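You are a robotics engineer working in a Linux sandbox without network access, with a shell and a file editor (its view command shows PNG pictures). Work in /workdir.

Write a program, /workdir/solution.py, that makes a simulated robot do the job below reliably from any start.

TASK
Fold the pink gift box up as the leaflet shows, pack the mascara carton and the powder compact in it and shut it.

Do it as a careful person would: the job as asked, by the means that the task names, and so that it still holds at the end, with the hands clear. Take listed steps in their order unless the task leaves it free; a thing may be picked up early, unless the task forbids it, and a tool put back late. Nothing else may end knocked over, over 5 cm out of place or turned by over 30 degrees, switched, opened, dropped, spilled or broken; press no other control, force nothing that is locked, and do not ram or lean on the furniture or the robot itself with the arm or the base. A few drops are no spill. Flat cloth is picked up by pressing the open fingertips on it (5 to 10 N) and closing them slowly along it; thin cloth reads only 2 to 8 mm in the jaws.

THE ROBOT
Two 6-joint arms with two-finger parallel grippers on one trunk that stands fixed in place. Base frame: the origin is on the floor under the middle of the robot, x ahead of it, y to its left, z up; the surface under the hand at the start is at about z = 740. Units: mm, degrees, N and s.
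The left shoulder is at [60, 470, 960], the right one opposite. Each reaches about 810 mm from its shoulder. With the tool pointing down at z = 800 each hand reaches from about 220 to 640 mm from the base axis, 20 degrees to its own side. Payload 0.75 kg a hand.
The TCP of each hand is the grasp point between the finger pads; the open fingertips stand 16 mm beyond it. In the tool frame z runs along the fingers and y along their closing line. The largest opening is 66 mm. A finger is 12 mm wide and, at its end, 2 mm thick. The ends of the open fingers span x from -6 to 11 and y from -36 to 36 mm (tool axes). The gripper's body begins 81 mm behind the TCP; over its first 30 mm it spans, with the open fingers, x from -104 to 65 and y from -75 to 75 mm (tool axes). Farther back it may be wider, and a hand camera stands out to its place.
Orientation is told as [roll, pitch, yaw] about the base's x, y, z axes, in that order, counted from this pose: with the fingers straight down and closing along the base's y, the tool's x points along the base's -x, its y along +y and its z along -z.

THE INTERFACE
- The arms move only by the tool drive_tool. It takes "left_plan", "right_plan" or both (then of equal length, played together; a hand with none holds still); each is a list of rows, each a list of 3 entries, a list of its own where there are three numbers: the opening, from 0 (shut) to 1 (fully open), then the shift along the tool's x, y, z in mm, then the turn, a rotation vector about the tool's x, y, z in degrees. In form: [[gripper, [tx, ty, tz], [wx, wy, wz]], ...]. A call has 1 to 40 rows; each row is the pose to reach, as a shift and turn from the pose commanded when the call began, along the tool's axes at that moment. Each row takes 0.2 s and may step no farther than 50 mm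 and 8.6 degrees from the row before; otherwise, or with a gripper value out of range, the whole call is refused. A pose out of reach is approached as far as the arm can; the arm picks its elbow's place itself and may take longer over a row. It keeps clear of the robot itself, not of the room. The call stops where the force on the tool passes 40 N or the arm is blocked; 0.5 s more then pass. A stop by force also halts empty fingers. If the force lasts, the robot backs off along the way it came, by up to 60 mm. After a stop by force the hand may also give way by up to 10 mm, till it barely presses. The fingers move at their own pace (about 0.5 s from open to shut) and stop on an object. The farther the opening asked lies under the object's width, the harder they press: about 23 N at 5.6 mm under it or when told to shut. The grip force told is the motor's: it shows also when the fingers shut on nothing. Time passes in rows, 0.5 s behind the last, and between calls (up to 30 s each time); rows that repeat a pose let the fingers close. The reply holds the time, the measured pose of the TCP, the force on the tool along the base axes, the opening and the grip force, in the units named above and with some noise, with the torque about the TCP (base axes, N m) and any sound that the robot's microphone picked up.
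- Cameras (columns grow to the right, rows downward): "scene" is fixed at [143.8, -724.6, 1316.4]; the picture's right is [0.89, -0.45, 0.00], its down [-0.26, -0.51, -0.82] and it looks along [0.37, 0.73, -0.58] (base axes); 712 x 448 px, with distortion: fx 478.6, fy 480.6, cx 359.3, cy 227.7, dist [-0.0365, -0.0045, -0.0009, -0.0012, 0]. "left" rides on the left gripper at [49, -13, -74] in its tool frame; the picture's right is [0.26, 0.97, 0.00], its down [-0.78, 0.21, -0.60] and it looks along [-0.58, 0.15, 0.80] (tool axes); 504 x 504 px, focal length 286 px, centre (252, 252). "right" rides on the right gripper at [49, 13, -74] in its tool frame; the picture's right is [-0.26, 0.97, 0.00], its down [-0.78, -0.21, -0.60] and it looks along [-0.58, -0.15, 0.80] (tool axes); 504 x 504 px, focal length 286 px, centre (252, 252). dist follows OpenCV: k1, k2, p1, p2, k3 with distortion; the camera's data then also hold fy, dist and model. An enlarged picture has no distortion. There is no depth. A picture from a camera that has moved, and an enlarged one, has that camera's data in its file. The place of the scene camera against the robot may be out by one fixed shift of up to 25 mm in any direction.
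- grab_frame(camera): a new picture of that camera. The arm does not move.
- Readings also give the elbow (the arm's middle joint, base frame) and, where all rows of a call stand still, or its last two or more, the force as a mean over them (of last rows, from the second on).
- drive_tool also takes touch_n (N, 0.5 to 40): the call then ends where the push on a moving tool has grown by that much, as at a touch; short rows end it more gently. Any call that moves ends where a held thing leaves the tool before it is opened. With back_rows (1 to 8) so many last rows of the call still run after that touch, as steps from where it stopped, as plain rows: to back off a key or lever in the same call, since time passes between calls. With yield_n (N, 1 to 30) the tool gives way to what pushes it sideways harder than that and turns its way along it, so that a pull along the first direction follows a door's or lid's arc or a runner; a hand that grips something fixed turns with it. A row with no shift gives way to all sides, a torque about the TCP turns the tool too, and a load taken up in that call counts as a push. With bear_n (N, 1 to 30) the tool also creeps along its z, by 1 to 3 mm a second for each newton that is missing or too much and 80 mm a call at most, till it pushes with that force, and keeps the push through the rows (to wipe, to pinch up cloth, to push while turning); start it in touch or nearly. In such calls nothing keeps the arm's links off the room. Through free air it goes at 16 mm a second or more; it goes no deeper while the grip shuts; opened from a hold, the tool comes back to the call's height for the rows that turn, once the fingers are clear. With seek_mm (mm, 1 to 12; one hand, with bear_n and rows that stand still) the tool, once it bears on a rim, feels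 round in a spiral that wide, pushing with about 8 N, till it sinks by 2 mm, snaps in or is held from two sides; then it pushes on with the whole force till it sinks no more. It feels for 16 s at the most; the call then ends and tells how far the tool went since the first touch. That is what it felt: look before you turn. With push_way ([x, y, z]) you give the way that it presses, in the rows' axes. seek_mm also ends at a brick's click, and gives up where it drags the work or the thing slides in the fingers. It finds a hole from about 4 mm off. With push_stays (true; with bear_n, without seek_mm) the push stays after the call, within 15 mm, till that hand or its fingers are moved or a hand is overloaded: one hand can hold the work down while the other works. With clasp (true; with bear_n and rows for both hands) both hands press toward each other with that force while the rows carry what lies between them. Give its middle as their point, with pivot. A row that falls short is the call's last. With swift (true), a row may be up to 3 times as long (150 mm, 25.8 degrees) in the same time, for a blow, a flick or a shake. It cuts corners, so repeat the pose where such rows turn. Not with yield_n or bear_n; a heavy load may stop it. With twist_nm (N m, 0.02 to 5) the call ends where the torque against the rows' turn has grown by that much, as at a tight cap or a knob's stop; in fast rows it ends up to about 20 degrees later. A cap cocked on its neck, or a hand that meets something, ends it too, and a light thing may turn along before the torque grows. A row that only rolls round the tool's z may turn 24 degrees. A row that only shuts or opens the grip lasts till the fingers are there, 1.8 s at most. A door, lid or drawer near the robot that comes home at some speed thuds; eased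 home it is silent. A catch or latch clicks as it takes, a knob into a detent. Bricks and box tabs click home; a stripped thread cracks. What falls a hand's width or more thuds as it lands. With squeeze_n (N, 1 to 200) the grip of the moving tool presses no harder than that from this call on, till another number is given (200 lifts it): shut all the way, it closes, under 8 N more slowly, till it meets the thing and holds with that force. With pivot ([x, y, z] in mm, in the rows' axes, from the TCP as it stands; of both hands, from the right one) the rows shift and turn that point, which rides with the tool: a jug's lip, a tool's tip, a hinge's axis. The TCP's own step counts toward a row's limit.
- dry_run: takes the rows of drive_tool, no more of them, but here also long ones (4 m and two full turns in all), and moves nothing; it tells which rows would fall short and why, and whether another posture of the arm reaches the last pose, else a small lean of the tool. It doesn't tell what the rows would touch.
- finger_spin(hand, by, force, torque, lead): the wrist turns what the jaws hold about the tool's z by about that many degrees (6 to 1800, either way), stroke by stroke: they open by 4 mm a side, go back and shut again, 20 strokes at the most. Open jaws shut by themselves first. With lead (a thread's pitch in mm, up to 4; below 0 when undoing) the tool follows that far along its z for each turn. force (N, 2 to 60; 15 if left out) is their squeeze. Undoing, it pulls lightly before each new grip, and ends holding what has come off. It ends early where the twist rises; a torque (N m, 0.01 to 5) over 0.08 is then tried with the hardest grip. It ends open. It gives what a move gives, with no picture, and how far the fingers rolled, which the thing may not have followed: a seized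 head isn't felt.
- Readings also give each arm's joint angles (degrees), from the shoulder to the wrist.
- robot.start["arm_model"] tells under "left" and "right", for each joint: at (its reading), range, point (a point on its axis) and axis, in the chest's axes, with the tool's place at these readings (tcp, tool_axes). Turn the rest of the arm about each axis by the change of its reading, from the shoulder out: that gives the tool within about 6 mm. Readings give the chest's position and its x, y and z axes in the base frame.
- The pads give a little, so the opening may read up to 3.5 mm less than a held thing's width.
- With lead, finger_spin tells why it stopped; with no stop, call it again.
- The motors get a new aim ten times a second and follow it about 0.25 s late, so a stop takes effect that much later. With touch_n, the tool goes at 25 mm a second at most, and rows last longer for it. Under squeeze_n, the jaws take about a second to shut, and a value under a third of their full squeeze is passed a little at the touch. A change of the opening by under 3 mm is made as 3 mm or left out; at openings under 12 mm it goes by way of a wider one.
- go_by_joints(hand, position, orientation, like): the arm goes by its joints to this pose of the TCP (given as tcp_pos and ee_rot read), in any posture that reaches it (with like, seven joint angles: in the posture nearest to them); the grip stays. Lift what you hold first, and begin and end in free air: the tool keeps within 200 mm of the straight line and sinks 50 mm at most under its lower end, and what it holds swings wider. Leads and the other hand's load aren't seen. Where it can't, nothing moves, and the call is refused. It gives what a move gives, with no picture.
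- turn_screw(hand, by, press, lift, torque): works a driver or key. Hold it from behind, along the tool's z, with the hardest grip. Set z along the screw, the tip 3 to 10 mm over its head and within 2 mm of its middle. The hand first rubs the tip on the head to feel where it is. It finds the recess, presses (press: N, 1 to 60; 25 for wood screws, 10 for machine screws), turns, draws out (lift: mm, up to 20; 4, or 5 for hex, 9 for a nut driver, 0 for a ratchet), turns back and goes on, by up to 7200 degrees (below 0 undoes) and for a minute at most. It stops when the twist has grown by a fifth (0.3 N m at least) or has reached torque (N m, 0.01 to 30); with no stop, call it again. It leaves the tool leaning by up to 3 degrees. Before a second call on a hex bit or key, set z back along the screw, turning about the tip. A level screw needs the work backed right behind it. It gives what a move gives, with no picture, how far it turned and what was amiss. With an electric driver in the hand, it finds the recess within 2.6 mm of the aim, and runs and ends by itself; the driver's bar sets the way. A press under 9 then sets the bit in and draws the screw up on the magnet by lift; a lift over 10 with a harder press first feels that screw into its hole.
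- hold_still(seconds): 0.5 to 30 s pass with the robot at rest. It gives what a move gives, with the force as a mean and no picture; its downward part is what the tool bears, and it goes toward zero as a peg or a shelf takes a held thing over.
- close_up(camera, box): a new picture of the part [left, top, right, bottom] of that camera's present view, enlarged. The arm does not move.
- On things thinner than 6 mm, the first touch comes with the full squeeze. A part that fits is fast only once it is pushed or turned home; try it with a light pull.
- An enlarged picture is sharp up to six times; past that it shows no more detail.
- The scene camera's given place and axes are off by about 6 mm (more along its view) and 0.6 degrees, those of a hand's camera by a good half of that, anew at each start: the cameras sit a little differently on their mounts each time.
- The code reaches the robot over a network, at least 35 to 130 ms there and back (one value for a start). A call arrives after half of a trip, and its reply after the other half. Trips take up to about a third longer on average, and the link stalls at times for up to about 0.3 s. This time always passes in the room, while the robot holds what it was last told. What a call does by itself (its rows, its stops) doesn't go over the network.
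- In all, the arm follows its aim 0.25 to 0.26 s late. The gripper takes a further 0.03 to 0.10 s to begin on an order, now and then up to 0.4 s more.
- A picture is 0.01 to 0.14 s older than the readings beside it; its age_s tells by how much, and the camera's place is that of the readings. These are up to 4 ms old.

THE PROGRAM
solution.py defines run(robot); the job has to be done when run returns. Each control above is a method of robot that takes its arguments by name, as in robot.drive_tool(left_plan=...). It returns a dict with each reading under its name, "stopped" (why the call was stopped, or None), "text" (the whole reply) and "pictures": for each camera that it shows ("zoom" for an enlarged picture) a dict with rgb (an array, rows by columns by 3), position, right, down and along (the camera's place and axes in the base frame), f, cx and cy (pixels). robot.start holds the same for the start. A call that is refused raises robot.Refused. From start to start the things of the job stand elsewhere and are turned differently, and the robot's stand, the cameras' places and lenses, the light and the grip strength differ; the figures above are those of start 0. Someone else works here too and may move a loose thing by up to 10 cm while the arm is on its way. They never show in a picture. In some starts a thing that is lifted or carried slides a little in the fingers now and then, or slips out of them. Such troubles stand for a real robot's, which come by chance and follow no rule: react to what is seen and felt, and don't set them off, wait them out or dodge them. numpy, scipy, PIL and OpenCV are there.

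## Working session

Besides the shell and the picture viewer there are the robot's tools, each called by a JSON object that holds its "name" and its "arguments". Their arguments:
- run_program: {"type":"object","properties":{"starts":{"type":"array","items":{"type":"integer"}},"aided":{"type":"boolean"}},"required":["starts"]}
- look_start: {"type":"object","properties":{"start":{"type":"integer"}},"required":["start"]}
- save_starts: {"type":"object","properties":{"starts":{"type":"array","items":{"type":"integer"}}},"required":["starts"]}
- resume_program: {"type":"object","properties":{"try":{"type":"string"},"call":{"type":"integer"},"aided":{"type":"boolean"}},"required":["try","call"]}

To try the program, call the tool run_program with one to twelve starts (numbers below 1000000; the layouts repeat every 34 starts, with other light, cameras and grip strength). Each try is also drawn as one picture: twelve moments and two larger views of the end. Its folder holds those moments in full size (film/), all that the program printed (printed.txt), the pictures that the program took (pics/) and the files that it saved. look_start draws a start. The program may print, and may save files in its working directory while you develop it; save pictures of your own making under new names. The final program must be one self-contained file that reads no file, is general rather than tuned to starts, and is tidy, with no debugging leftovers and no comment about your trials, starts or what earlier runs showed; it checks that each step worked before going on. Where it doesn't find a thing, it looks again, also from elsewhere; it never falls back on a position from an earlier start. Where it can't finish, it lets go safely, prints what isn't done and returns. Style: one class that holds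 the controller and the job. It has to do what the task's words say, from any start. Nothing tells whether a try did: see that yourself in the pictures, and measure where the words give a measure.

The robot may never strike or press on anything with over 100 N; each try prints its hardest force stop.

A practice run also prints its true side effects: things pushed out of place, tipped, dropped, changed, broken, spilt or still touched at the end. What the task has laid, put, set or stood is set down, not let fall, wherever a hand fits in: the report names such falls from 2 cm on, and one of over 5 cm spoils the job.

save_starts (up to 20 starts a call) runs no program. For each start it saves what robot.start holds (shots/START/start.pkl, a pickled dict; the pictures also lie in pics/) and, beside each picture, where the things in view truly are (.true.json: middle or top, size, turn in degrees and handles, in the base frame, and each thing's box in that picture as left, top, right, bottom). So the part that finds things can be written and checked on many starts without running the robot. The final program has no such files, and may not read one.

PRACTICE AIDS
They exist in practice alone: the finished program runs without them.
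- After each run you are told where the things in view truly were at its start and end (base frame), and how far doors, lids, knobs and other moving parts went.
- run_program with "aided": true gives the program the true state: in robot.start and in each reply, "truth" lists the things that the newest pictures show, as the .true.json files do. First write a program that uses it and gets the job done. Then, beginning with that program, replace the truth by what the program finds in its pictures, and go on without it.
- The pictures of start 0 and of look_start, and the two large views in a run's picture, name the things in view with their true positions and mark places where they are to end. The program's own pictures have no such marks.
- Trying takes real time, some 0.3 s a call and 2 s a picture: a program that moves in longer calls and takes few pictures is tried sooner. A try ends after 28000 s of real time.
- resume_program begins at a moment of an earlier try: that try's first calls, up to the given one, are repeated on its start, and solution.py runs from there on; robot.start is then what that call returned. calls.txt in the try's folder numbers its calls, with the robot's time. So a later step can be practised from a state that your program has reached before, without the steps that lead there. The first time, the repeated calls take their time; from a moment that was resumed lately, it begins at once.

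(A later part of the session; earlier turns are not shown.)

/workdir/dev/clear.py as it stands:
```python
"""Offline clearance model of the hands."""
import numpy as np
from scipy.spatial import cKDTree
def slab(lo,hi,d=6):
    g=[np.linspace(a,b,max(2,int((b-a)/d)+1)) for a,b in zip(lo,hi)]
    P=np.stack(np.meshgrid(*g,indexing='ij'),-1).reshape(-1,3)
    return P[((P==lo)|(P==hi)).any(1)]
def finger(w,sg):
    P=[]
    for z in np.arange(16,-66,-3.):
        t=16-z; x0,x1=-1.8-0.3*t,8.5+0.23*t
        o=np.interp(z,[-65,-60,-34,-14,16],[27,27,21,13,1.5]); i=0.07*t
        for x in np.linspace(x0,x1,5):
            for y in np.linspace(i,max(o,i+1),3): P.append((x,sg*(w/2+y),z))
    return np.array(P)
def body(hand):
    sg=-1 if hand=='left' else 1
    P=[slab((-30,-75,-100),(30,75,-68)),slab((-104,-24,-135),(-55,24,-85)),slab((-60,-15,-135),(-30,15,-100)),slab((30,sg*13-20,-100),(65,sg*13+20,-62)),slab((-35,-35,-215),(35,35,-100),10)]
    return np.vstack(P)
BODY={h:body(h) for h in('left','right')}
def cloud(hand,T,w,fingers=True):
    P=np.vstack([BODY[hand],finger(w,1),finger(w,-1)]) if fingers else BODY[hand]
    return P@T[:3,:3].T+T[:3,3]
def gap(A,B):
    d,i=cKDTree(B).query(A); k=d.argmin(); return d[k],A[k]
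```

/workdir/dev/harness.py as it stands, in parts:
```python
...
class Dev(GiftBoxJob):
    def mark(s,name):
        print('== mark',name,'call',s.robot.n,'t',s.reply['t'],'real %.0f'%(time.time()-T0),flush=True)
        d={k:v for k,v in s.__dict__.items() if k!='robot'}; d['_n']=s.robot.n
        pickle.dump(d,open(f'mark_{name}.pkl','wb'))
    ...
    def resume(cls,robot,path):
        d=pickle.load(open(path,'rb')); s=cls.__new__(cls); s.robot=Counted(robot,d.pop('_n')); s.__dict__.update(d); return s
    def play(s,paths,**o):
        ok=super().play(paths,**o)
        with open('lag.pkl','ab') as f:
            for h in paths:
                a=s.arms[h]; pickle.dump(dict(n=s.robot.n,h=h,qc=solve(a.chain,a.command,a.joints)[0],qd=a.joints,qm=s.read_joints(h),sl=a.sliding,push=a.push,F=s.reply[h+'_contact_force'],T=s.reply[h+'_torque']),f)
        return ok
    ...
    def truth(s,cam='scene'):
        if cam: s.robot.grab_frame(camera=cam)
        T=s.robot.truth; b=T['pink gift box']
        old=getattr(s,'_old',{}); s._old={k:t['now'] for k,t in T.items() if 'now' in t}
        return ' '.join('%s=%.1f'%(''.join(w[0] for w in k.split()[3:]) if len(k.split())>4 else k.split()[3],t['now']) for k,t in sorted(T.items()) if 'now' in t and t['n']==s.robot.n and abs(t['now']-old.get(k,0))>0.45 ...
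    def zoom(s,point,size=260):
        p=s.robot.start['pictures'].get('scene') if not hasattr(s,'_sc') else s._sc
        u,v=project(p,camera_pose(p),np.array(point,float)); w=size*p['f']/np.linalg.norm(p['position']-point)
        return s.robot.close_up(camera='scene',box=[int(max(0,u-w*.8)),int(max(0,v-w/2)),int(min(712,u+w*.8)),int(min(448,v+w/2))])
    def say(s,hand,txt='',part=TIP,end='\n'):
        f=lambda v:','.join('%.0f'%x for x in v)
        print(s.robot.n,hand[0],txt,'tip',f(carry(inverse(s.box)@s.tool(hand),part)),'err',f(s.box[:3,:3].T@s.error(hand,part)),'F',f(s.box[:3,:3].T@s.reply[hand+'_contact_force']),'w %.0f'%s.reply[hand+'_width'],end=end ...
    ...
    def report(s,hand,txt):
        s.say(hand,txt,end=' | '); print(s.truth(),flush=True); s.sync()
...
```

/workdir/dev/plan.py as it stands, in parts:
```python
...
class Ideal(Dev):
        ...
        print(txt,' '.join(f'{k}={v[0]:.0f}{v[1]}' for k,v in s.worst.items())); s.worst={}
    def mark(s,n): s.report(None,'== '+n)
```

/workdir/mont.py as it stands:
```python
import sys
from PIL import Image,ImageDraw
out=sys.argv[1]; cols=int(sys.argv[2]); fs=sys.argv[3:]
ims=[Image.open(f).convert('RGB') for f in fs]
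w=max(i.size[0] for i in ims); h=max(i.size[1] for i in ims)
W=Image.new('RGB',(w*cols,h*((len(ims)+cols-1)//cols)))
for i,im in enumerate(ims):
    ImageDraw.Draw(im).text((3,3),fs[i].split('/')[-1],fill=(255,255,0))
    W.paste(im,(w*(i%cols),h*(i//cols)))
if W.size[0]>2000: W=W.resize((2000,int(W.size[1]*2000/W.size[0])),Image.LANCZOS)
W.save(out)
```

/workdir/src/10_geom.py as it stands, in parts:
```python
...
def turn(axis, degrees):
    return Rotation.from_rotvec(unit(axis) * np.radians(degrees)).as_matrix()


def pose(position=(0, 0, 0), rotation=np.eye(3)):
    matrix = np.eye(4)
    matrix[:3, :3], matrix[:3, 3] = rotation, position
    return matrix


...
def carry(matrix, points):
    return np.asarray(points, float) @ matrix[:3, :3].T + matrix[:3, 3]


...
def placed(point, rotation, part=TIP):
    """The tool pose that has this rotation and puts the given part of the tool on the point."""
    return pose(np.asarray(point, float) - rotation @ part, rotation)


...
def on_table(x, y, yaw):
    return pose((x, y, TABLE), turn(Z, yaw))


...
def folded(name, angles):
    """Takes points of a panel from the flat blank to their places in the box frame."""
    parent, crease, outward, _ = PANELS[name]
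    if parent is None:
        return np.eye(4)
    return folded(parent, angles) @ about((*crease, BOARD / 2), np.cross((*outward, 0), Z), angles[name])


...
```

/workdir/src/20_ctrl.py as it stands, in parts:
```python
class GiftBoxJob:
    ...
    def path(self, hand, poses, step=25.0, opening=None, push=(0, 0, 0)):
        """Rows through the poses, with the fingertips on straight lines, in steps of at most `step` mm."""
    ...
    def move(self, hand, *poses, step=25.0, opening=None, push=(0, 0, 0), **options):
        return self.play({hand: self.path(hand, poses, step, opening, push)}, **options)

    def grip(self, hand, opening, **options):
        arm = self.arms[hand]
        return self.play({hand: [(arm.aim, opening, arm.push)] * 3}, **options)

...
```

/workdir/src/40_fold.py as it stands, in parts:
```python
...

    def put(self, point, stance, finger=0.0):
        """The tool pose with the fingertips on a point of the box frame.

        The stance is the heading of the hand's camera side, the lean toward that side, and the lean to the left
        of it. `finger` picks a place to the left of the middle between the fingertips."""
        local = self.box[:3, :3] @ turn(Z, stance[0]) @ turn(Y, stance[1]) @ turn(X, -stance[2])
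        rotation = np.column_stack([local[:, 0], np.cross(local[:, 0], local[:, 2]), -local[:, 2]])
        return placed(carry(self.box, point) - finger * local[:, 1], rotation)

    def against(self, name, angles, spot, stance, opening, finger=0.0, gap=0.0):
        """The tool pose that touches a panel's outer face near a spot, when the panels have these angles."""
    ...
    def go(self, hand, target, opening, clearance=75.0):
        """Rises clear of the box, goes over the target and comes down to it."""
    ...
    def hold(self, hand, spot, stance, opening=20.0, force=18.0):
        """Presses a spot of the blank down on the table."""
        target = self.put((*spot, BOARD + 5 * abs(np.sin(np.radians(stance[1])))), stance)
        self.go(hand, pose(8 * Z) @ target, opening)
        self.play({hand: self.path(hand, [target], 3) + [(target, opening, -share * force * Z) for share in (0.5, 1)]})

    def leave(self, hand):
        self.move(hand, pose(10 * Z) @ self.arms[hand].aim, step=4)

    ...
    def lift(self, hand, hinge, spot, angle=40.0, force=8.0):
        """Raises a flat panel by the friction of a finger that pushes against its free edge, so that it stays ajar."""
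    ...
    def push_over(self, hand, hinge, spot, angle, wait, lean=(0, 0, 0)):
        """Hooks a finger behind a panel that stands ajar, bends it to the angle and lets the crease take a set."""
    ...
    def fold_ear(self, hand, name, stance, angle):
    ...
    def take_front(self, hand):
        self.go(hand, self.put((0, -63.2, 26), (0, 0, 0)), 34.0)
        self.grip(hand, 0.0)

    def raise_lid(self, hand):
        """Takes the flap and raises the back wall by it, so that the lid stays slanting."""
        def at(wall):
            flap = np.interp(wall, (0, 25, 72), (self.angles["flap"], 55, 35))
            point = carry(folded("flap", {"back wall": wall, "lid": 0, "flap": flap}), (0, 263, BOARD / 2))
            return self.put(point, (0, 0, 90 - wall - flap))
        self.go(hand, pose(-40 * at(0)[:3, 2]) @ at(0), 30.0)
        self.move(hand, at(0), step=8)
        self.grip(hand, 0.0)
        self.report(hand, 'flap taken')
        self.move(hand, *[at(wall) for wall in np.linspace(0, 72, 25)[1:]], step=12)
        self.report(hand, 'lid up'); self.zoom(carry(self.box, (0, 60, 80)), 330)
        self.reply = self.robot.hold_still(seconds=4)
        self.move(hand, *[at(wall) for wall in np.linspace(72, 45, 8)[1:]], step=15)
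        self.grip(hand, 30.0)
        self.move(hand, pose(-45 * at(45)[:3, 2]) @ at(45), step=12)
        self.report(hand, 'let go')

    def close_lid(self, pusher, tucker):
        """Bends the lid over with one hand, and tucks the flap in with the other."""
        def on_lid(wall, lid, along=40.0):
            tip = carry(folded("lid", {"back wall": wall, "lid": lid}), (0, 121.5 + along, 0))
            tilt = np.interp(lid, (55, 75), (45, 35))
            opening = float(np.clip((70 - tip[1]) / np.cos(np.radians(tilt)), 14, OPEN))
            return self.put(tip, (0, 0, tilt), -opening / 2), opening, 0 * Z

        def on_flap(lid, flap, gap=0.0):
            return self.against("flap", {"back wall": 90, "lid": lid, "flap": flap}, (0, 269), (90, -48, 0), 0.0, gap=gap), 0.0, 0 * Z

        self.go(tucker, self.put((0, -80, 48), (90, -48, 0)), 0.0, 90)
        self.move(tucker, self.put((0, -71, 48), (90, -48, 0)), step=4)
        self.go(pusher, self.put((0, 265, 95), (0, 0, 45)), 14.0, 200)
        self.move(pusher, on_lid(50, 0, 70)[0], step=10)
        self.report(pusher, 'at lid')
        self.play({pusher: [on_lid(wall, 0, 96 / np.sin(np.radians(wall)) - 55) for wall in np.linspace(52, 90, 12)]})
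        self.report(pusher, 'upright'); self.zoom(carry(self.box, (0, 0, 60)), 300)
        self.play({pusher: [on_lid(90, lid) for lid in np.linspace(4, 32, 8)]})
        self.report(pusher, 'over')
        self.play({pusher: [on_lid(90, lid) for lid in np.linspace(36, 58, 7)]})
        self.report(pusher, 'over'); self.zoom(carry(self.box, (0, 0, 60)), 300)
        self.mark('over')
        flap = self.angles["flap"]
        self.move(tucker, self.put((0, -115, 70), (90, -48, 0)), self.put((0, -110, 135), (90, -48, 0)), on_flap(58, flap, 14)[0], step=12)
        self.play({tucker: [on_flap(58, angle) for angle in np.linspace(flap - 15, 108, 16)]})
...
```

{"name": "resume_program", "arguments": {"try": "034_start31", "call": 445, "aided": true}}

```text
start 31: the program crashed; ended at 698 s after 31 calls; force stops 1, the hardest at 40 N; side effects: giftbox front is still touched; giftbox lid is still touched; giftbox flap is still touched; picture: runs/035_start31/film.png
truly, at the start (base frame, mm): pink gift box middle [386.0, -6.0, 741.0], turned -179.0 degrees; mascara carton middle [551.0, 197.0, 749.0], turned 11.0 degrees; pink gift box inside top [386.0, -8.0, 743.0], turned -179.0 degrees; powder compact middle [409.0, 224.0, 749.0], turned 161.0 degrees; pink gift box inner wall middle [383.0, 149.0, 741.0], turned to -0.0 degrees (shut 90.0, open 0.0); pink gift box wall top middle [383.0, 119.0, 741.0], turned to -0.0 degrees (shut 90.0, open 0.0); pink gift box front wall middle [384.0, 88.0, 741.0], turned to -0.0 degrees (shut 90.0, open 0.0); pink gift box back wall middle [388.0, -100.0, 741.0], turned to -0.0 degrees (shut 90.0, open 0.0); pink gift box right side middle [277.0, -8.0, 741.0], turned to -0.0 degrees (shut 90.0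, open 0.0); pink gift box right back ear middle [279.0, -101.0, 741.0], turned to 0.0 degrees (shut 90.0, open 0.0); pink gift box right front ear middle [275.0, 84.0, 741.0], turned to -0.0 degrees (shut 90.0, open 0.0); pink gift box left front ear middle [493.0, 89.0, 741.0], turned to -0.0 degrees (shut 90.0, open 0.0); pink gift box lid middle [390.0, -189.0, 741.0], turned to -0.0 degrees (shut 90.0, open 0.0); pink gift box left side middle [495.0, -4.0, 741.0], turned to -0.0 degrees (shut 90.0, open 0.0); pink gift box left back ear middle [497.0, -96.0, 741.0], turned to 0.0 degrees (shut 90.0, open 0.0); pink gift box right lid wing middle [292.0, -194.0, 741.0], turned to 0.0 degrees (shut 90.0, open 0.0)
truly, at the end (base frame, mm): pink gift box middle [407.0, 83.0, 801.0], turned -179.0 degrees; mascara carton middle [551.0, 197.0, 749.0], turned 11.0 degrees; powder compact middle [409.0, 224.0, 749.0], turned 161.0 degrees; pink gift box lid flap middle [410.0, -60.0, 864.0], turned to 59.9 degrees (shut 90.0, open 0.0); pink gift box back wall middle [408.0, 26.0, 741.0], turned to 63.6 degrees (shut 90.0, open 0.0); pink gift box right back ear middle [355.0, 29.0, 757.0], turned to 91.0 degrees (shut 90.0, open 0.0); pink gift box lid middle [410.0, -36.0, 793.0], turned to 55.9 degrees (shut 90.0, open 0.0); pink gift box left back ear middle [461.0, 32.0, 759.0], turned to 93.2 degrees (shut 90.0, open 0.0); pink gift box right side middle [325.0, 57.0, 813.0], turned to 88.8 degrees (shut 90.0, open 0.0); pink gift box inner wall middle [407.0, 84.0, 867.0], turned to 99.4 degrees (shut 90.0, open 0.0); pink gift box front wall middle [406.0, 88.0, 873.0], turned to 89.6 degrees (shut 90.0, open 0.0); pink gift box left side middle [489.0,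 61.0, 813.0], turned to 88.4 degrees (shut 90.0, open 0.0); pink gift box right front ear middle [354.0, 85.0, 870.0], turned to 89.6 degrees (shut 90.0, open 0.0); pink gift box wall top middle [407.0, 62.0, 883.0], turned to 79.8 degrees (shut 90.0, open 0.0); pink gift box right lid wing middle [334.0, -23.0, 806.0], turned to 95.7 degrees (shut 90.0, open 0.0); pink gift box left lid wing middle [490.0, -19.0, 806.0], turned to 80.2 degrees (shut 90.0, open 0.0)
truly, parts that move: pink gift box inner wall turns from 90 (shut) to 0 (open) degrees: -0 at the start, -0 to 101.1 on the way, 99.4 at the end; pink gift box wall top turns from 90 (shut) to 0 (open) degrees: -0 at the start, -0 to 79.9 on the way, 79.8 at the end; pink gift box front wall turns from 90 (shut) to 0 (open) degrees: -0 at the start, -0 to 90.1 on the way, 89.6 at the end; pink gift box back wall turns from 90 (shut) to 0 (open) degrees: -0 at the start, -0 to 63.7 on the way, 63.6 at the end; pink gift box right side turns from 90 (shut) to 0 (open) degrees: -0 at the start, -0 to 88.8 on the way, 88.8 at the end; pink gift box right back ear turns from 90 (shut) to 0 (open) degrees: 0 at the start, 0 to 155.8 on the way, 91 at the end; pink gift box right front ear turns from 90 (shut) to 0 (open) degrees: -0 at the start, -0 to 89.7 on the way, 89.6 at the end; pink gift box left front ear turns from 90 (shut) to 0 (open) degrees: -0 at the start, -0 to -0 on the way, -0 at the end
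449 l slid tip 1,50,28 err 1,-1,-0 F 6,-9,1 w 8 | rbe=92.6 box 383 -21 -180 
== mark slid call 450 t 652.9 real 59
455 r flap taken tip -3,254,18 err -3,0,0 F 4,2,2 w 2 | lid=0.5 box 384 -21 -180 1
SOUND 457 heard click, click
457 r lid up tip -0,117,190 err -0,1,1 F 7,11,-2 w 2 | bw=63.7 iw=100.5 lid=10.6 lf=33.0 wt=79.9 box 383 -21 -180 
463 r let go tip 1,192,193 err 1,1,2 F -0,1,-4 w 30 | bw=26.9 lid=-0.0 lf=51.5 rfe=89.6 box 382 -21 180 
465 l open tip -2,-63,27 err 1,-0,-1 F 6,-7,1 w 34 | iw=99.5 box 382 -21 180 
== mark raised call 466 t 677.8 real 94
474 r at lid tip -1,154,90 err -1,1,-1 F 5,4,2 w 14 | lbe=93.8 lid=34.2 lf=59.9 rbe=91.6 box 382 24 180 41
STOP 476 stopped in row 12 (right hand): the force on the tool passed its limit at 40 N (the readings are from after the stop); the commanded pose is now the measured one
Traceback (most recent call last):
  File "solution.py", line 11, in run
    j.close_lid('right','left')
    ~~~~~~~~~~~^^^^^^^^^^^^^^^^
  File "job", line 703, in close_lid
  File "/workdir/dev/harness.py", line 29, in play
    ok=super().play(paths,**o)
  File "job", line 285, in play
  File "/workdir/dev/harness.py", line 15, in f
    if r.get('stopped'): print('STOP',s.n,r['stopped']); assert 'force' not in r['stopped']
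                                                                ^^^^^^^^^^^^^^^^^^^^^^^^^^^
AssertionError
```

```bash
cd /workdir; awk '/^#457 /,/^#458 /' runs/035_start31/text.txt | grep -i -E "#|click|heard"; grep -l -i "click" runs/*/text.txt; ls runs/035_start31/film; python3 mont.py pics/m.png 3 $(ls runs/035_start31/pics/*zoom.png | tail -1) $(ls runs/035_start31/pics/*scene.png | tail -2)
```

```text
#457 drive_tool t: 667.1
heard: click, click
#458 grab_frame taken
runs/035_start31/text.txt
00_610s.png
01_645s.png
02_645s.png
03_645s.png
04_653s.png
05_662s.png
06_667s.png
07_676s.png
08_678s.png
09_678s.png
10_695s.png
11_698s.png
```

View /workdir/pics/m.png

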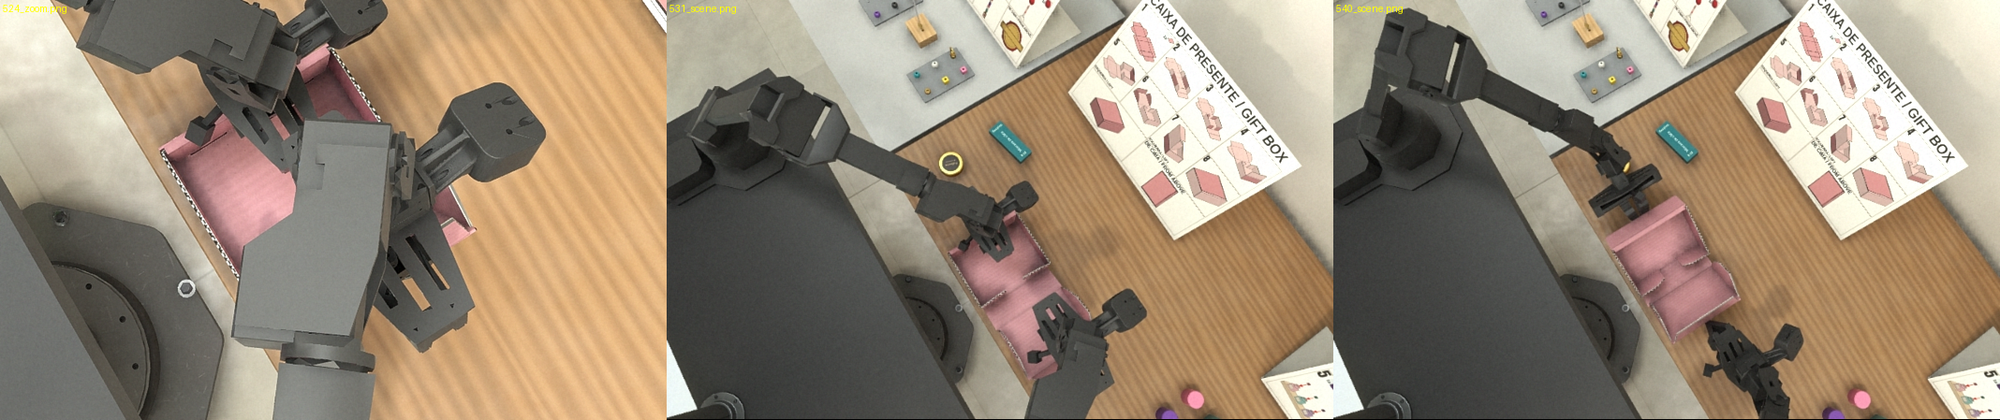

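```bash
cd /workdir; python3 - <<'E'
s=open('src/40_fold.py').read()
s=s.replace('''    def put(self, point, stance, finger=0.0):''','''    def put(self, point, stance, finger=0.0, frame=None):''')
s=s.replace('''        local = self.box[:3, :3] @ turn(Z, stance[0])''','''        frame = self.box if frame is None else frame
        local = frame[:3, :3] @ turn(Z, stance[0])''').replace("return placed(carry(self.box, point) - finger * local[:, 1], rotation)","return placed(carry(frame, point) - finger * local[:, 1], rotation)")
a=s.index("    def raise_lid"); b=s.index("    def close_lid")
s=s[:a]+'''    def raise_lid(self, hand):
        """Takes the flap and raises the back wall by it, so that the lid stays slanting."""
        def at(wall):
            flap = np.interp(wall, (25, 58), (self.angles["flap"], 50))
            point = carry(folded("flap", {"back wall": wall, "lid": 0, "flap": flap}), (0, 263, BOARD / 2))
            return self.put(point, (0, 0, 90 - wall - flap))
        self.go(hand, pose(-40 * at(0)[:3, 2]) @ at(0), 30.0)
        self.move(hand, at(0), step=8)
        self.grip(hand, 0.0)
        self.move(hand, *[at(wall) for wall in np.linspace(0, 58, 20)[1:]], step=12)
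        self.reply = self.robot.hold_still(seconds=3)
        self.move(hand, *[at(wall) for wall in np.linspace(58, 34, 6)[1:]], step=15)
        self.grip(hand, 34.0)
        self.move(hand, pose(-45 * at(34)[:3, 2]) @ at(34), step=12)
        self.report(hand, 'let go')
        arc = [self.behind_lid(wall, 100) for wall in np.linspace(8, 93, 24)]
        self.move(hand, self.put((0, 310, 150), (0, 0, 30)), self.put((0, 310, 40), (0, 0, 45)), opening=14.0)
        self.move(hand, *arc, step=15)
        self.report(hand, 'upright')
        self.reply = self.robot.hold_still(seconds=4)
        self.move(hand, *arc[:4:-2], step=18)
        self.report(hand, 'let go')

    def behind_lid(self, wall, along):
        return self.against("lid", {"back wall": wall, "lid": 0}, (0, 121.5 + along), (0, 0, 45), 14.0, -7.0)

    def pack(self, hand, thing, width, spot, heading):
        self.go(hand, self.put((0, 0, 3), (0, 0, 0), frame=thing), min(OPEN, width + 22))
        self.grip(hand, 0.0, squeeze_n=8)
        self.grip(hand, 0.0)
        self.say(hand, 'took %.1f' % self.reply[hand + '_gripper_force'])
        self.go(hand, self.put((*spot, 12), (heading, 0, 0)), 0.0, 75)
        self.move(hand, self.put((*spot, 5.5), (heading, 0, 0)), step=2)
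        self.grip(hand, min(OPEN, width + 9), squeeze_n=200)
        self.move(hand, pose(75 * Z) @ self.arms[hand].aim, step=12)
        self.report(hand, 'packed')

'''+s[b:]
s=s.replace('''        self.go(pusher, self.put((0, 265, 95), (0, 0, 45)), 14.0, 200)
        self.move(pusher, on_lid(50, 0, 70)[0], step=10)
        self.report(pusher, 'at lid')
        self.play({pusher: [on_lid(wall, 0, 96 / np.sin(np.radians(wall)) - 55) for wall in np.linspace(52, 90, 12)]})
''','''        self.report(tucker, 'stop')
        self.move(pusher, *[self.behind_lid(wall, np.interp(wall, (45, 88), (100, 40))) for wall in np.linspace(30, 90, 18)], step=12)
''')
open('src/40_fold.py','w').write(s)
E
cat > solution.py <<'E'
import sys; sys.path.insert(0,'/workdir/dev')
from harness import *
def run(robot):
    j=Dev.resume(robot,'/workdir/runs/035_start31/mark_slid.pkl'); h='left'
    j.grip(h,34)
    j.go(h,j.put((0,-61,64),(0,0,0)),0); j.report(h,'over top')
    j.play({h:[(j.put((0,-61,58),(0,0,0)),0.0,-d*Z) for d in (0,3,6,9,12,15)]}); j.report(h,'top')
    j.robot.hold_still(seconds=4); j.leave(h); j.report(h,'left top')
    T=j.robot.truth
    for n,w,spot,hd in(('mascara carton',36,(0,31),0),('powder compact',56,(0,-20),90)):
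        t=T[n]; print(t)
        j.pack(h,j.off@on_table(*t['centre'][:2],t['yaw']+180 if w<50 else 180),w,spot,hd)
    j.zoom(j.box[:3,3])
    j.take_front(h); j.report(h,'front')
    j.mark('packed')
    j.raise_lid('right')
    j.grip('left',34); j.report('left','open')
    j.mark('raised')
    j.close_lid('right','left')
    j.robot.hold_still(seconds=10); j.report('left','later')
    j.mark('shut')
E
cat > dev/p3.py <<'E'
from plan import *
for y in(-20,):
    j=Ideal(box=(385,y,180)); j.zoom=lambda *a:0; j.angles['flap']=60; print(y)
    j.pack('left',on_table(551,197,191),36,(0,31),0); j.pack('left',on_table(409,224,180),56,(0,-20),90)
    j.take_front('left'); j.raise_lid('right'); j.grip('left',34); j.close_lid('right','left')
E
cd dev; sed -i 's/    def mark(s,n): s.report/    def say(s,*a,**k): pass\n    def mark(s,n): s.report/' plan.py; sed -i "s/s.say(hand, 'took/s.say(hand, 'took/" ../src/40_fold.py; python3 p3.py | cut -c1-150 | head -9
```

```text
-20Traceback (most recent call last):
  File "/workdir/dev/p3.py", line 4, in <module>
    j.pack('left',on_table(551,197,191),36,(0,31),0); j.pack('left',on_table(409,224,180),56,(0,-20),90)
    ~~~~~~^^^^^^^^^^^^^^^^^^^^^^^^^^^^^^^^^^^^^^^^^^
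  File "job", line 701, in pack
  File "job", line 547, in go
  File "job", line 332, in swing
harness.GiftBoxJob.Stuck: the left hand can't reach [388. -51. 831.]
```

```bash
cd /workdir; sed -i "s/^    j.grip(h,34)$/    j.move(h,pose((0,45,0))@j.arms[h].aim,step=10); j.grip(h,34); j.report(h,'slid')/; s/    j.take_front(h); j.report(h,'front')/    j.take_front(h); j.move(h,pose((0,-35,1))@j.arms[h].aim,step=8); j.report(h,'front')/" solution.py; sed -i 's/for y in(-20,)/for y in(20,)/' dev/p3.py; cd dev; python3 p3.py | cut -c1-150 | head -9
```

```text
20
packed jstep=-6l reach=10l range=7l2 j5=66l hands=188[ 27. 106. 196.] body z=81l platform=153l leaflet x=-623l
packed jstep=-9l reach=10l range=13l2 j5=45l hands=188[ 27. 106. 196.] body z=81l platform=140l leaflet x=-479l
let go jstep=-11r reach=27r range=26l2 j5=34r hands=76[ 22. -28. 257.] body z=53r platform=153l leaflet x=-459r
upright jstep=-10r reach=158r range=35r2 j5=40r hands=51[  3.  12. 142.] body z=18r platform=153r leaflet x=-468r
let go jstep=-3r reach=164r range=43r2 j5=40r hands=51[  3.  12. 142.] body z=63r platform=154r leaflet x=-452r
stop jstep=-5l reach=83l range=26l2 j5=38l hands=202[  3.  12. 110.] body z=36l platform=140l leaflet x=-447l
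upright jstep=-2r reach=176r range=40r2 j5=36r hands=149[  0. -68.  52.] body z=72r platform=155r leaflet x=-449r
over jstep=-1r reach=167r range=37r2 j5=35r hands=123[  0. -68.  52.] body z=88r platform=158r leaflet x=-443r
```

{"name": "resume_program", "arguments": {"try": "035_start31", "call": 450, "aided": true}}

```text
start 31: the program ran to its end; ended at 812 s after 93 calls; force stops 0; side effects: giftbox lid is still touched; picture: runs/036_start31/film.png
truly, at the start (base frame, mm): pink gift box middle [386.0, -6.0, 741.0], turned -179.0 degrees; mascara carton middle [551.0, 197.0, 749.0], turned 11.0 degrees; pink gift box inside top [386.0, -8.0, 743.0], turned -179.0 degrees; powder compact middle [409.0, 224.0, 749.0], turned 161.0 degrees; pink gift box inner wall middle [383.0, 149.0, 741.0], turned to -0.0 degrees (shut 90.0, open 0.0); pink gift box wall top middle [383.0, 119.0, 741.0], turned to -0.0 degrees (shut 90.0, open 0.0); pink gift box front wall middle [384.0, 88.0, 741.0], turned to -0.0 degrees (shut 90.0, open 0.0); pink gift box back wall middle [388.0, -100.0, 741.0], turned to -0.0 degrees (shut 90.0, open 0.0); pink gift box right side middle [277.0, -8.0, 741.0], turned to -0.0 degrees (shut 90.0, open 0.0); pink gift box right back ear middle [279.0, -101.0, 741.0], turned to 0.0 degrees (shut 90.0, open 0.0); pink gift box right front ear middle [275.0, 84.0, 741.0], turned to -0.0 degrees (shut 90.0, open 0.0); pink gift box left front ear middle [493.0, 89.0, 741.0], turned to -0.0 degrees (shut 90.0, open 0.0); pink gift box lid middle [390.0, -189.0, 741.0], turned to -0.0 degrees (shut 90.0, open 0.0); pink gift box left side middle [495.0, -4.0, 741.0], turned to -0.0 degrees (shut 90.0, open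 0.0); pink gift box left back ear middle [497.0, -96.0, 741.0], turned to 0.0 degrees (shut 90.0, open 0.0); pink gift box right lid wing middle [292.0, -194.0, 741.0], turned to 0.0 degrees (shut 90.0, open 0.0)
truly, at the end (base frame, mm): pink gift box middle [390.0, 41.0, 743.0], turned 180.0 degrees; mascara carton middle [562.0, 177.0, 749.0], turned 11.0 degrees; pink gift box inside top [390.0, 39.0, 744.0], turned 180.0 degrees; powder compact middle [388.0, 52.0, 753.0], turned -110.0 degrees; pink gift box lid middle [390.0, -59.0, 855.0], turned to 18.3 degrees (shut 90.0, open 0.0); pink gift box wall top middle [390.0, 105.0, 797.0], turned to 80.9 degrees (shut 90.0, open 0.0); pink gift box lid flap middle [390.0, -50.0, 929.0], turned to 60.1 degrees (shut 90.0, open 0.0); pink gift box right lid wing middle [315.0, -39.0, 860.0], turned to 95.6 degrees (shut 90.0, open 0.0); pink gift box back wall middle [390.0, -38.0, 769.0], turned to 62.3 degrees (shut 90.0, open 0.0); pink gift box left lid wing middle [471.0, -40.0, 860.0], turned to 80.1 degrees (shut 90.0, open 0.0); pink gift box inner wall middle [390.0, 101.0, 771.0], turned to 98.3 degrees (shut 90.0, open 0.0); pink gift box front wall middle [390.0, 108.0, 769.0], turned to 89.6 degrees (shut 90.0, open 0.0); pink gift box right back ear middle [338.0, -21.0, 772.0], turned to 92.4 degrees (shut 90.0, open 0.0); pink gift box right front ear middle [338.0, 105.0, 770.0], turned to 89.6 degrees (shut 90.0, open 0.0); pink gift box right side middle [308.0, 41.0, 771.0], turned to 88.8 degrees (shut 90.0, open 0.0); pink gift box left side middle [472.0, 41.0, 771.0], turned to 88.8 degrees (shut 90.0, open 0.0)
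truly, parts that move: pink gift box inner wall turns from 90 (shut) to 0 (open) degrees: -0 at the start, -0 to 100.9 on the way, 98.3 at the end; pink gift box wall top turns from 90 (shut) to 0 (open) degrees: -0 at the start, -0 to 81.4 on the way, 80.9 at the end; pink gift box front wall turns from 90 (shut) to 0 (open) degrees: -0 at the start, -0 to 90.5 on the way, 89.6 at the end; pink gift box back wall turns from 90 (shut) to 0 (open) degrees: -0 at the start, -0 to 90.9 on the way, 62.3 at the end; pink gift box right side turns from 90 (shut) to 0 (open) degrees: -0 at the start, -0 to 88.8 on the way, 88.8 at the end; pink gift box right back ear turns from 90 (shut) to 0 (open) degrees: 0 at the start, 0 to 104.4 on the way, 92.4 at the end; pink gift box right front ear turns from 90 (shut) to 0 (open) degrees: -0 at the start, -0 to 90.3 on the way, 89.6 at the end; pink gift box left front ear turns from 90 (shut) to 0 (open) degrees: -0 at the start, -0 to -0 on the way, -0 at the end
452 l slid tip -2,-108,28 err -0,-1,-0 F -2,3,-4 w 34 | iw=99.8 box 385 25 -180 
456 l over top tip -3,-62,64 err -3,-1,0 F -1,2,2 w 0 |  box 385 25 -180 
SOUND 458 heard click, click
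458 l top tip -3,-62,58 err -3,-1,-0 F -3,4,19 w 0 | iw=98.2 wt=80.9 box 385 25 -180 
461 l left top tip -1,-61,70 err -1,0,2 F -2,2,-4 w 0 |  box 384 25 -180 
{'name': 'mascara carton', 'centre': [551.0, 197.0, 749.0], 'size': [36.0, 105.0, 18.0], 'yaw': 11.0, 'tilt': 0, 'foot_top_z': [740.0, 758.0], 'n': 462}
467 l took 25.8 tip -175,-179,17 err -8,-7,14 F 6,-7,15 w 0
473 l packed tip 0,33,83 err 0,2,3 F -4,6,-4 w 45 |  box 384 25 -180 
{'name': 'powder compact', 'centre': [409.0, 224.0, 749.0], 'size': [56.0, 56.0, 18.0], 'yaw': 161.0, 'tilt': 0, 'foot_top_z': [740.0, 758.0], 'n': 474}
479 l took 7.6 tip -25,-201,2 err -0,-2,-1 F -1,1,3 w 55
485 l packed tip 2,-19,82 err 2,1,1 F 0,-0,-4 w 65 |  box 384 25 -180 
492 l front tip 0,-30,26 err 0,-2,-1 F 6,-10,1 w 9 | iw=99.0 rfe=89.6 box 383 -8 -180 
== mark packed call 493 t 716.7 real 63
503 r let go tip 1,213,165 err 1,0,1 F 0,2,-4 w 34 | lf=55.5 box 382 -9 -180 
506 r upright tip -1,68,150 err -1,2,-1 F 5,6,1 w 14 | bw=86.2 lid=9.3 box 382 -9 -180 
509 r let go tip -0,215,57 err -0,0,-0 F -2,-1,2 w 14 | lid=0.6 box 382 -9 -180 
511 l open tip -2,-63,26 err 0,-1,-1 F 5,-9,1 w 34 | iw=98.3 box 382 -9 -180 
== mark raised call 512 t 758.1 real 122
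516 l stop tip -1,-72,47 err -1,-1,-1 F 5,-5,3 w 0 | bw=40.5 box 382 -9 -180 
518 r upright tip -1,76,91 err -1,2,-1 F 5,5,3 w 14 | bw=88.1 lid=3.4 box 382 -9 -180 
521 r over tip -4,60,81 err -4,2,1 F 4,7,6 w 34 | bw=90.6 fw=90.4 lid=27.6 rbe=93.1 rfe=90.3 box 383 -8 -180 
523 r over tip -7,55,70 err -7,3,9 F 8,17,17 w 51 | lbe=100.3 llw=80.7 lid=39.2 rbe=100.0 box 386 -4 -179 
== mark over call 525 t 775.1 real 144
527 l flap in tip -2,-47,100 err -2,1,1 F 2,-2,2 w 0 | fw=89.6 lbe=104.6 rbe=104.4 rfe=89.6 box 387 -1 -179 
530 l tucked tip -1,-56,65 err -1,-0,-1 F -1,1,2 w 0 | lbe=99.9 rbe=99.7 box 388 23 -179 
== mark tucked call 532 t 784.9 real 158
533 l above tip -1,-45,103 err -1,-5,-2 F 6,-11,1 w 0 | lid=31.4 lf=82.4 box 389 26 -179 
535 l home tip 2,-49,52 err 2,-7,-8 F 1,-2,10 w 0 | lbe=97.7 lid=37.8 lf=60.8 rbe=97.5 box 389 26 -179 
540 l free tip -2,-44,120 err -2,-2,-0 F -0,-0,-4 w 0 | bw=62.4 lbe=94.6 lid=18.3 lf=60.1 rbe=92.4 box 390 41 180 1
542 l later tip -1,-29,120 err -2,-2,-0 F -0,-0,-4 w 0 |  box 390 41 180 1
== mark shut call 543 t 801.1 real 193
```

```bash
cd /workdir; python3 mont.py pics/m.png 3 $(ls runs/036_start31/pics/*zoom.png | tail -6)
```

```text
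(no output)
```

View /workdir/pics/m.png

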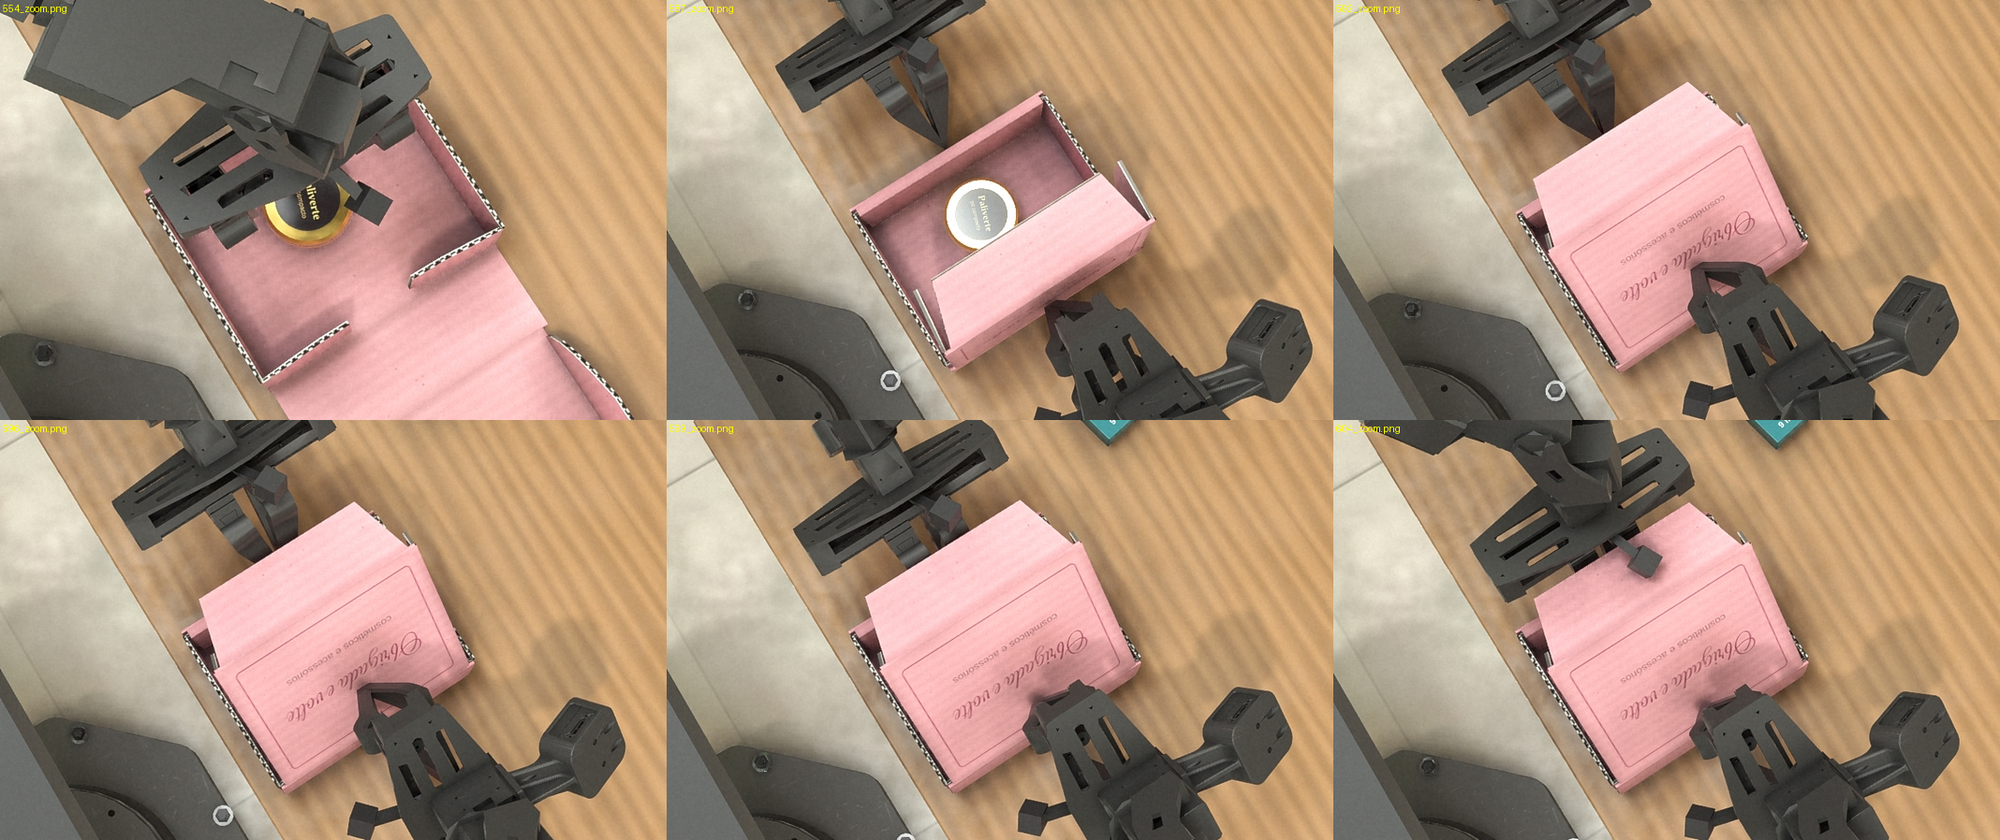

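```bash
cd /workdir; cat >> src/40_fold.py <<'E'

    def seat_tabs(self, hand):
        top = self.put((0, -57, 59), (90, -15, 0))
        self.go(hand, pose(6 * Z) @ top, 0.0)
        self.play({hand: [(top, 0.0, -down * Z) for down in np.linspace(0, 24, 8)]})
        self.report(hand, 'top')
        self.reply = self.robot.hold_still(seconds=4)
        self.leave(hand)
        self.report(hand, 'left top')
E
cat > solution.py <<'E'
import sys; sys.path.insert(0,'/workdir/dev')
from harness import *
def run(robot):
    j=Dev.resume(robot,'/workdir/runs/033_start31/mark_slid.pkl'); h='left'
    j.seat_tabs(h)
    j.take_front(h)
    for n in('far','near'): j.fold_ear('right',n+' back ear',(-90,-22,0),154)
    j.go('right',j.put((0,300,90),(-90,-22,0)),66); j.grip(h,34)
    for name,sg in(('far wing',-1),('near wing',1)):
        j.hold('left',(-sg*35,146),(90,-24,0),66,25)
        for k in range(3):
            j.lift('right',name,(sg*123.3,198)); j.truth('right'); j.report('right','lifted')
            if j.angles[name]>5: break
        j.push_over('right',name,(sg*123.3,198),168,5,(0,-25,0))
        j.go('right',j.put((0,300,90),(-90,-22,0)),66); j.leave('left')
    j.hold('left',(0,146),(90,-24,0),66,25)
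    for k in range(3):
        j.lift('right','flap',(0,290)); j.truth('right'); j.report('right','lifted')
        if j.angles['flap']>5: break
    j.push_over('right','flap',(0,290),115,5,(0,0,25))
    j.go('right',j.put((0,300,90),(-90,-22,0)),66); j.leave('left'); j.report('right','flap')
    j.mark('flap')
    for n,w,spot,hd,c in(('mascara carton',36,(0,31),0,(551,197,101)),('powder compact',56,(0,-20),90,(409,224,150))):
        j.pack(h,j.off@on_table(*c),w,spot,hd)
    j.zoom(j.box[:3,3])
    j.take_front(h); j.move(h,pose((0,-10-j.box[1,3],1))@j.arms[h].aim,step=8); j.report(h,'front')
    j.mark('packed')
    j.raise_lid('right')
    j.grip('left',34); j.report('left','open')
    j.mark('raised')
    j.close_lid('right','left')
    j.robot.hold_still(seconds=10); j.report('left','later')
    j.mark('shut')
E
sed -i "/print('   low'/d" src/40_fold.py
```

```text
(no output)
```

{"name": "resume_program", "arguments": {"try": "033_start31", "call": 314, "aided": true}}

```text
start 31: the program ran to its end; ended at 808 s after 220 calls; force stops 0; side effects: none; picture: runs/037_start31/film.png
truly, at the start (base frame, mm): pink gift box middle [386.0, -6.0, 741.0], turned -179.0 degrees; mascara carton middle [551.0, 197.0, 749.0], turned 11.0 degrees; pink gift box inside top [386.0, -8.0, 743.0], turned -179.0 degrees; powder compact middle [409.0, 224.0, 749.0], turned 161.0 degrees; pink gift box inner wall middle [383.0, 149.0, 741.0], turned to -0.0 degrees (shut 90.0, open 0.0); pink gift box wall top middle [383.0, 119.0, 741.0], turned to -0.0 degrees (shut 90.0, open 0.0); pink gift box front wall middle [384.0, 88.0, 741.0], turned to -0.0 degrees (shut 90.0, open 0.0); pink gift box back wall middle [388.0, -100.0, 741.0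], turned to -0.0 degrees (shut 90.0, open 0.0); pink gift box right side middle [277.0, -8.0, 741.0], turned to -0.0 degrees (shut 90.0, open 0.0); pink gift box right back ear middle [279.0, -101.0, 741.0], turned to 0.0 degrees (shut 90.0, open 0.0); pink gift box right front ear middle [275.0, 84.0, 741.0], turned to -0.0 degrees (shut 90.0, open 0.0); pink gift box left front ear middle [493.0, 89.0, 741.0], turned to -0.0 degrees (shut 90.0, open 0.0); pink gift box lid middle [390.0, -189.0, 741.0], turned to -0.0 degrees (shut 90.0, open 0.0); pink gift box left side middle [495.0, -4.0, 741.0], turned to -0.0 degrees (shut 90.0, open 0.0); pink gift box left back ear middle [497.0, -96.0, 741.0], turned to 0.0 degrees (shut 90.0, open 0.0); pink gift box right lid wing middle [292.0, -194.0, 741.0], turned to 0.0 degrees (shut 90.0, open 0.0)
truly, at the end (base frame, mm): pink gift box middle [383.0, -11.0, 741.0], turned 179.0 degrees; mascara carton middle [383.0, -43.0, 752.0], turned 89.0 degrees; pink gift box inside top [383.0, -13.0, 743.0], turned 179.0 degrees; pink gift box wall top middle [384.0, 53.0, 797.0], turned to 80.7 degrees (shut 90.0, open 0.0); pink gift box back wall middle [382.0, -79.0, 769.0], turned to 87.9 degrees (shut 90.0, open 0.0); pink gift box left back ear middle [435.0, -75.0, 769.0], turned to 90.0 degrees (shut 90.0, open 0.0); pink gift box lid middle [383.0, -18.0, 794.0], turned to 94.7 degrees (shut 90.0, open 0.0); pink gift box right back ear middle [330.0, -74.0, 769.0], turned to 89.5 degrees (shut 90.0, open 0.0); pink gift box inner wall middle [384.0, 49.0, 770.0], turned to 98.5 degrees (shut 90.0, open 0.0); pink gift box front wall middle [384.0, 56.0, 769.0], turned to 89.6 degrees (shut 90.0, open 0.0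); pink gift box lid flap middle [384.0, 44.0, 768.0], turned to 85.1 degrees (shut 90.0, open 0.0); pink gift box right front ear middle [332.0, 53.0, 769.0], turned to 89.6 degrees (shut 90.0, open 0.0); pink gift box right lid wing middle [310.0, -15.0, 773.0], turned to 99.4 degrees (shut 90.0, open 0.0); pink gift box left lid wing middle [461.0, -17.0, 773.0], turned to 88.2 degrees (shut 90.0, open 0.0); pink gift box left side middle [465.0, -12.0, 769.0], turned to 89.8 degrees (shut 90.0, open 0.0); pink gift box right side middle [302.0, -10.0, 769.0], turned to 89.8 degrees (shut 90.0, open 0.0)
truly, parts that move: pink gift box inner wall turns from 90 (shut) to 0 (open) degrees: -0 at the start, -0 to 101.4 on the way, 98.5 at the end; pink gift box wall top turns from 90 (shut) to 0 (open) degrees: -0 at the start, -0 to 81.1 on the way, 80.7 at the end; pink gift box front wall turns from 90 (shut) to 0 (open) degrees: -0 at the start, -0 to 90.4 on the way, 89.6 at the end; pink gift box back wall turns from 90 (shut) to 0 (open) degrees: -0 at the start, -0.6 to 90.5 on the way, 87.9 at the end; pink gift box right side turns from 90 (shut) to 0 (open) degrees: -0 at the start, -0 to 89.8 on the way, 89.8 at the end; pink gift box right back ear turns from 90 (shut) to 0 (open) degrees: 0 at the start, 0 to 153 on the way, 89.5 at the end; pink gift box right front ear turns from 90 (shut) to 0 (open) degrees: -0 at the start, -0 to 90.4 on the way, 89.6 at the end; pink gift box left front ear turns from 90 (shut) to 0 (open) degrees: -0 at the start, -0 to 89.6 on the way, 89.6 at the end
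 -1,-2,3 w 66 |  box 388 84 179 
394 r over tip 12,199,16 err 2,-1,1 F 6,4,6 w 66 | rlw=169.1 box 388 85 179 
397 r done tip 53,202,40 err 1,0,-1 F -5,-6,-4 w 66 | rlw=99.7 box 387 85 179 
416 r lifted tip 0,266,28 err 0,-1,0 F -6,-6,-3 w 66 |  box 386 86 179 
427 r lifted tip 1,266,27 err 1,-1,-1 F -6,-6,-4 w 66 |  box 386 87 179 
438 r lifted tip -0,267,28 err -0,-0,0 F -6,-6,-3 w 66 |  box 386 87 179 
444 r over tip -1,208,52 err -1,4,-1 F 5,7,4 w 66 | lf=110.2 box 386 87 179 
447 r done tip 1,238,42 err 1,0,0 F 7,5,1 w 66 | lf=63.5 box 386 87 179 
452 r flap tip 2,300,90 err 2,0,-0 F -8,-4,-3 w 66 |  box 385 88 179 
== mark flap call 453 t 657.1 real 242
458 l took 8.0 tip -163,-114,-0 err 1,-2,-3 F 10,-5,2 w 35
464 l packed tip 1,32,82 err 1,1,1 F -0,0,-4 w 45 |  box 385 88 179 
470 l took 8.8 tip -22,-139,0 err -0,-2,-3 F -1,0,2 w 55
476 l packed tip 1,-18,81 err 1,2,1 F 0,0,-5 w 66 |  box 385 88 179 
483 l front tip -1,37,26 err 1,-1,-1 F 8,-9,-1 w 8 | iw=99.4 box 384 -12 179 
== mark packed call 484 t 713.2 real 281
494 r let go tip 1,210,166 err 1,0,1 F -0,-0,-4 w 34 | lf=58.4 box 383 -12 179 
497 r upright tip 1,66,152 err 1,0,0 F 5,6,1 w 14 | bw=87.1 lid=9.2 box 383 -12 179 
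500 r let go tip 1,214,57 err 1,-1,-0 F -2,-2,3 w 14 | lid=0.6 box 383 -12 179 
502 l open tip -2,-61,28 err -0,1,1 F 5,-6,2 w 34 | iw=98.5 box 383 -12 179 
== mark raised call 503 t 754.6 real 334
507 l stop tip -0,-72,47 err -0,-1,-1 F 4,-4,3 w 0 | bw=41.2 box 383 -12 179 
509 r upright tip -1,75,91 err -1,1,-1 F 5,5,3 w 14 | bw=88.8 lid=3.3 box 383 -12 179 
512 r over tip -3,59,82 err -3,1,2 F 5,6,6 w 33 | bw=90.5 fw=90.2 lid=28.4 rfe=90.1 box 384 -12 179 
514 r over tip -2,51,65 err -2,-1,3 F 5,6,5 w 51 | llw=86.8 lid=52.8 box 383 -11 179 
== mark over call 516 t 771.6 real 351
518 l flap in tip -2,-49,100 err -2,-1,1 F 5,-8,3 w 0 | bw=90.0 fw=89.6 lid=55.8 lf=101.8 rfe=89.6 box 383 -11 179 
521 l tucked tip -1,-58,64 err -1,-2,-2 F -0,-1,3 w 0 | bw=88.8 llw=87.4 lid=72.2 lf=99.2 box 383 -11 179 
== mark tucked call 523 t 781.3 real 365
524 l above tip 0,-40,105 err 0,-0,0 F 6,-7,1 w 0 | lid=72.9 lf=98.5 box 383 -11 179 
526 l home tip 2,-47,52 err 2,-5,-8 F -1,-0,11 w 0 | lbe=92.1 llw=88.2 ls=89.8 lid=94.2 lf=85.7 rbe=92.0 rs=89.8 box 383 -11 179 
531 l free tip -2,-45,121 err -2,-3,1 F 0,-0,-3 w 0 | bw=87.9 lbe=90.0 lid=94.7 lf=85.1 rbe=89.5 box 383 -11 179 
533 l later tip -2,-45,121 err -2,-3,1 F 0,-0,-3 w 0 |  box 383 -11 179 
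== mark shut call 534 t 797.6 real 389
```

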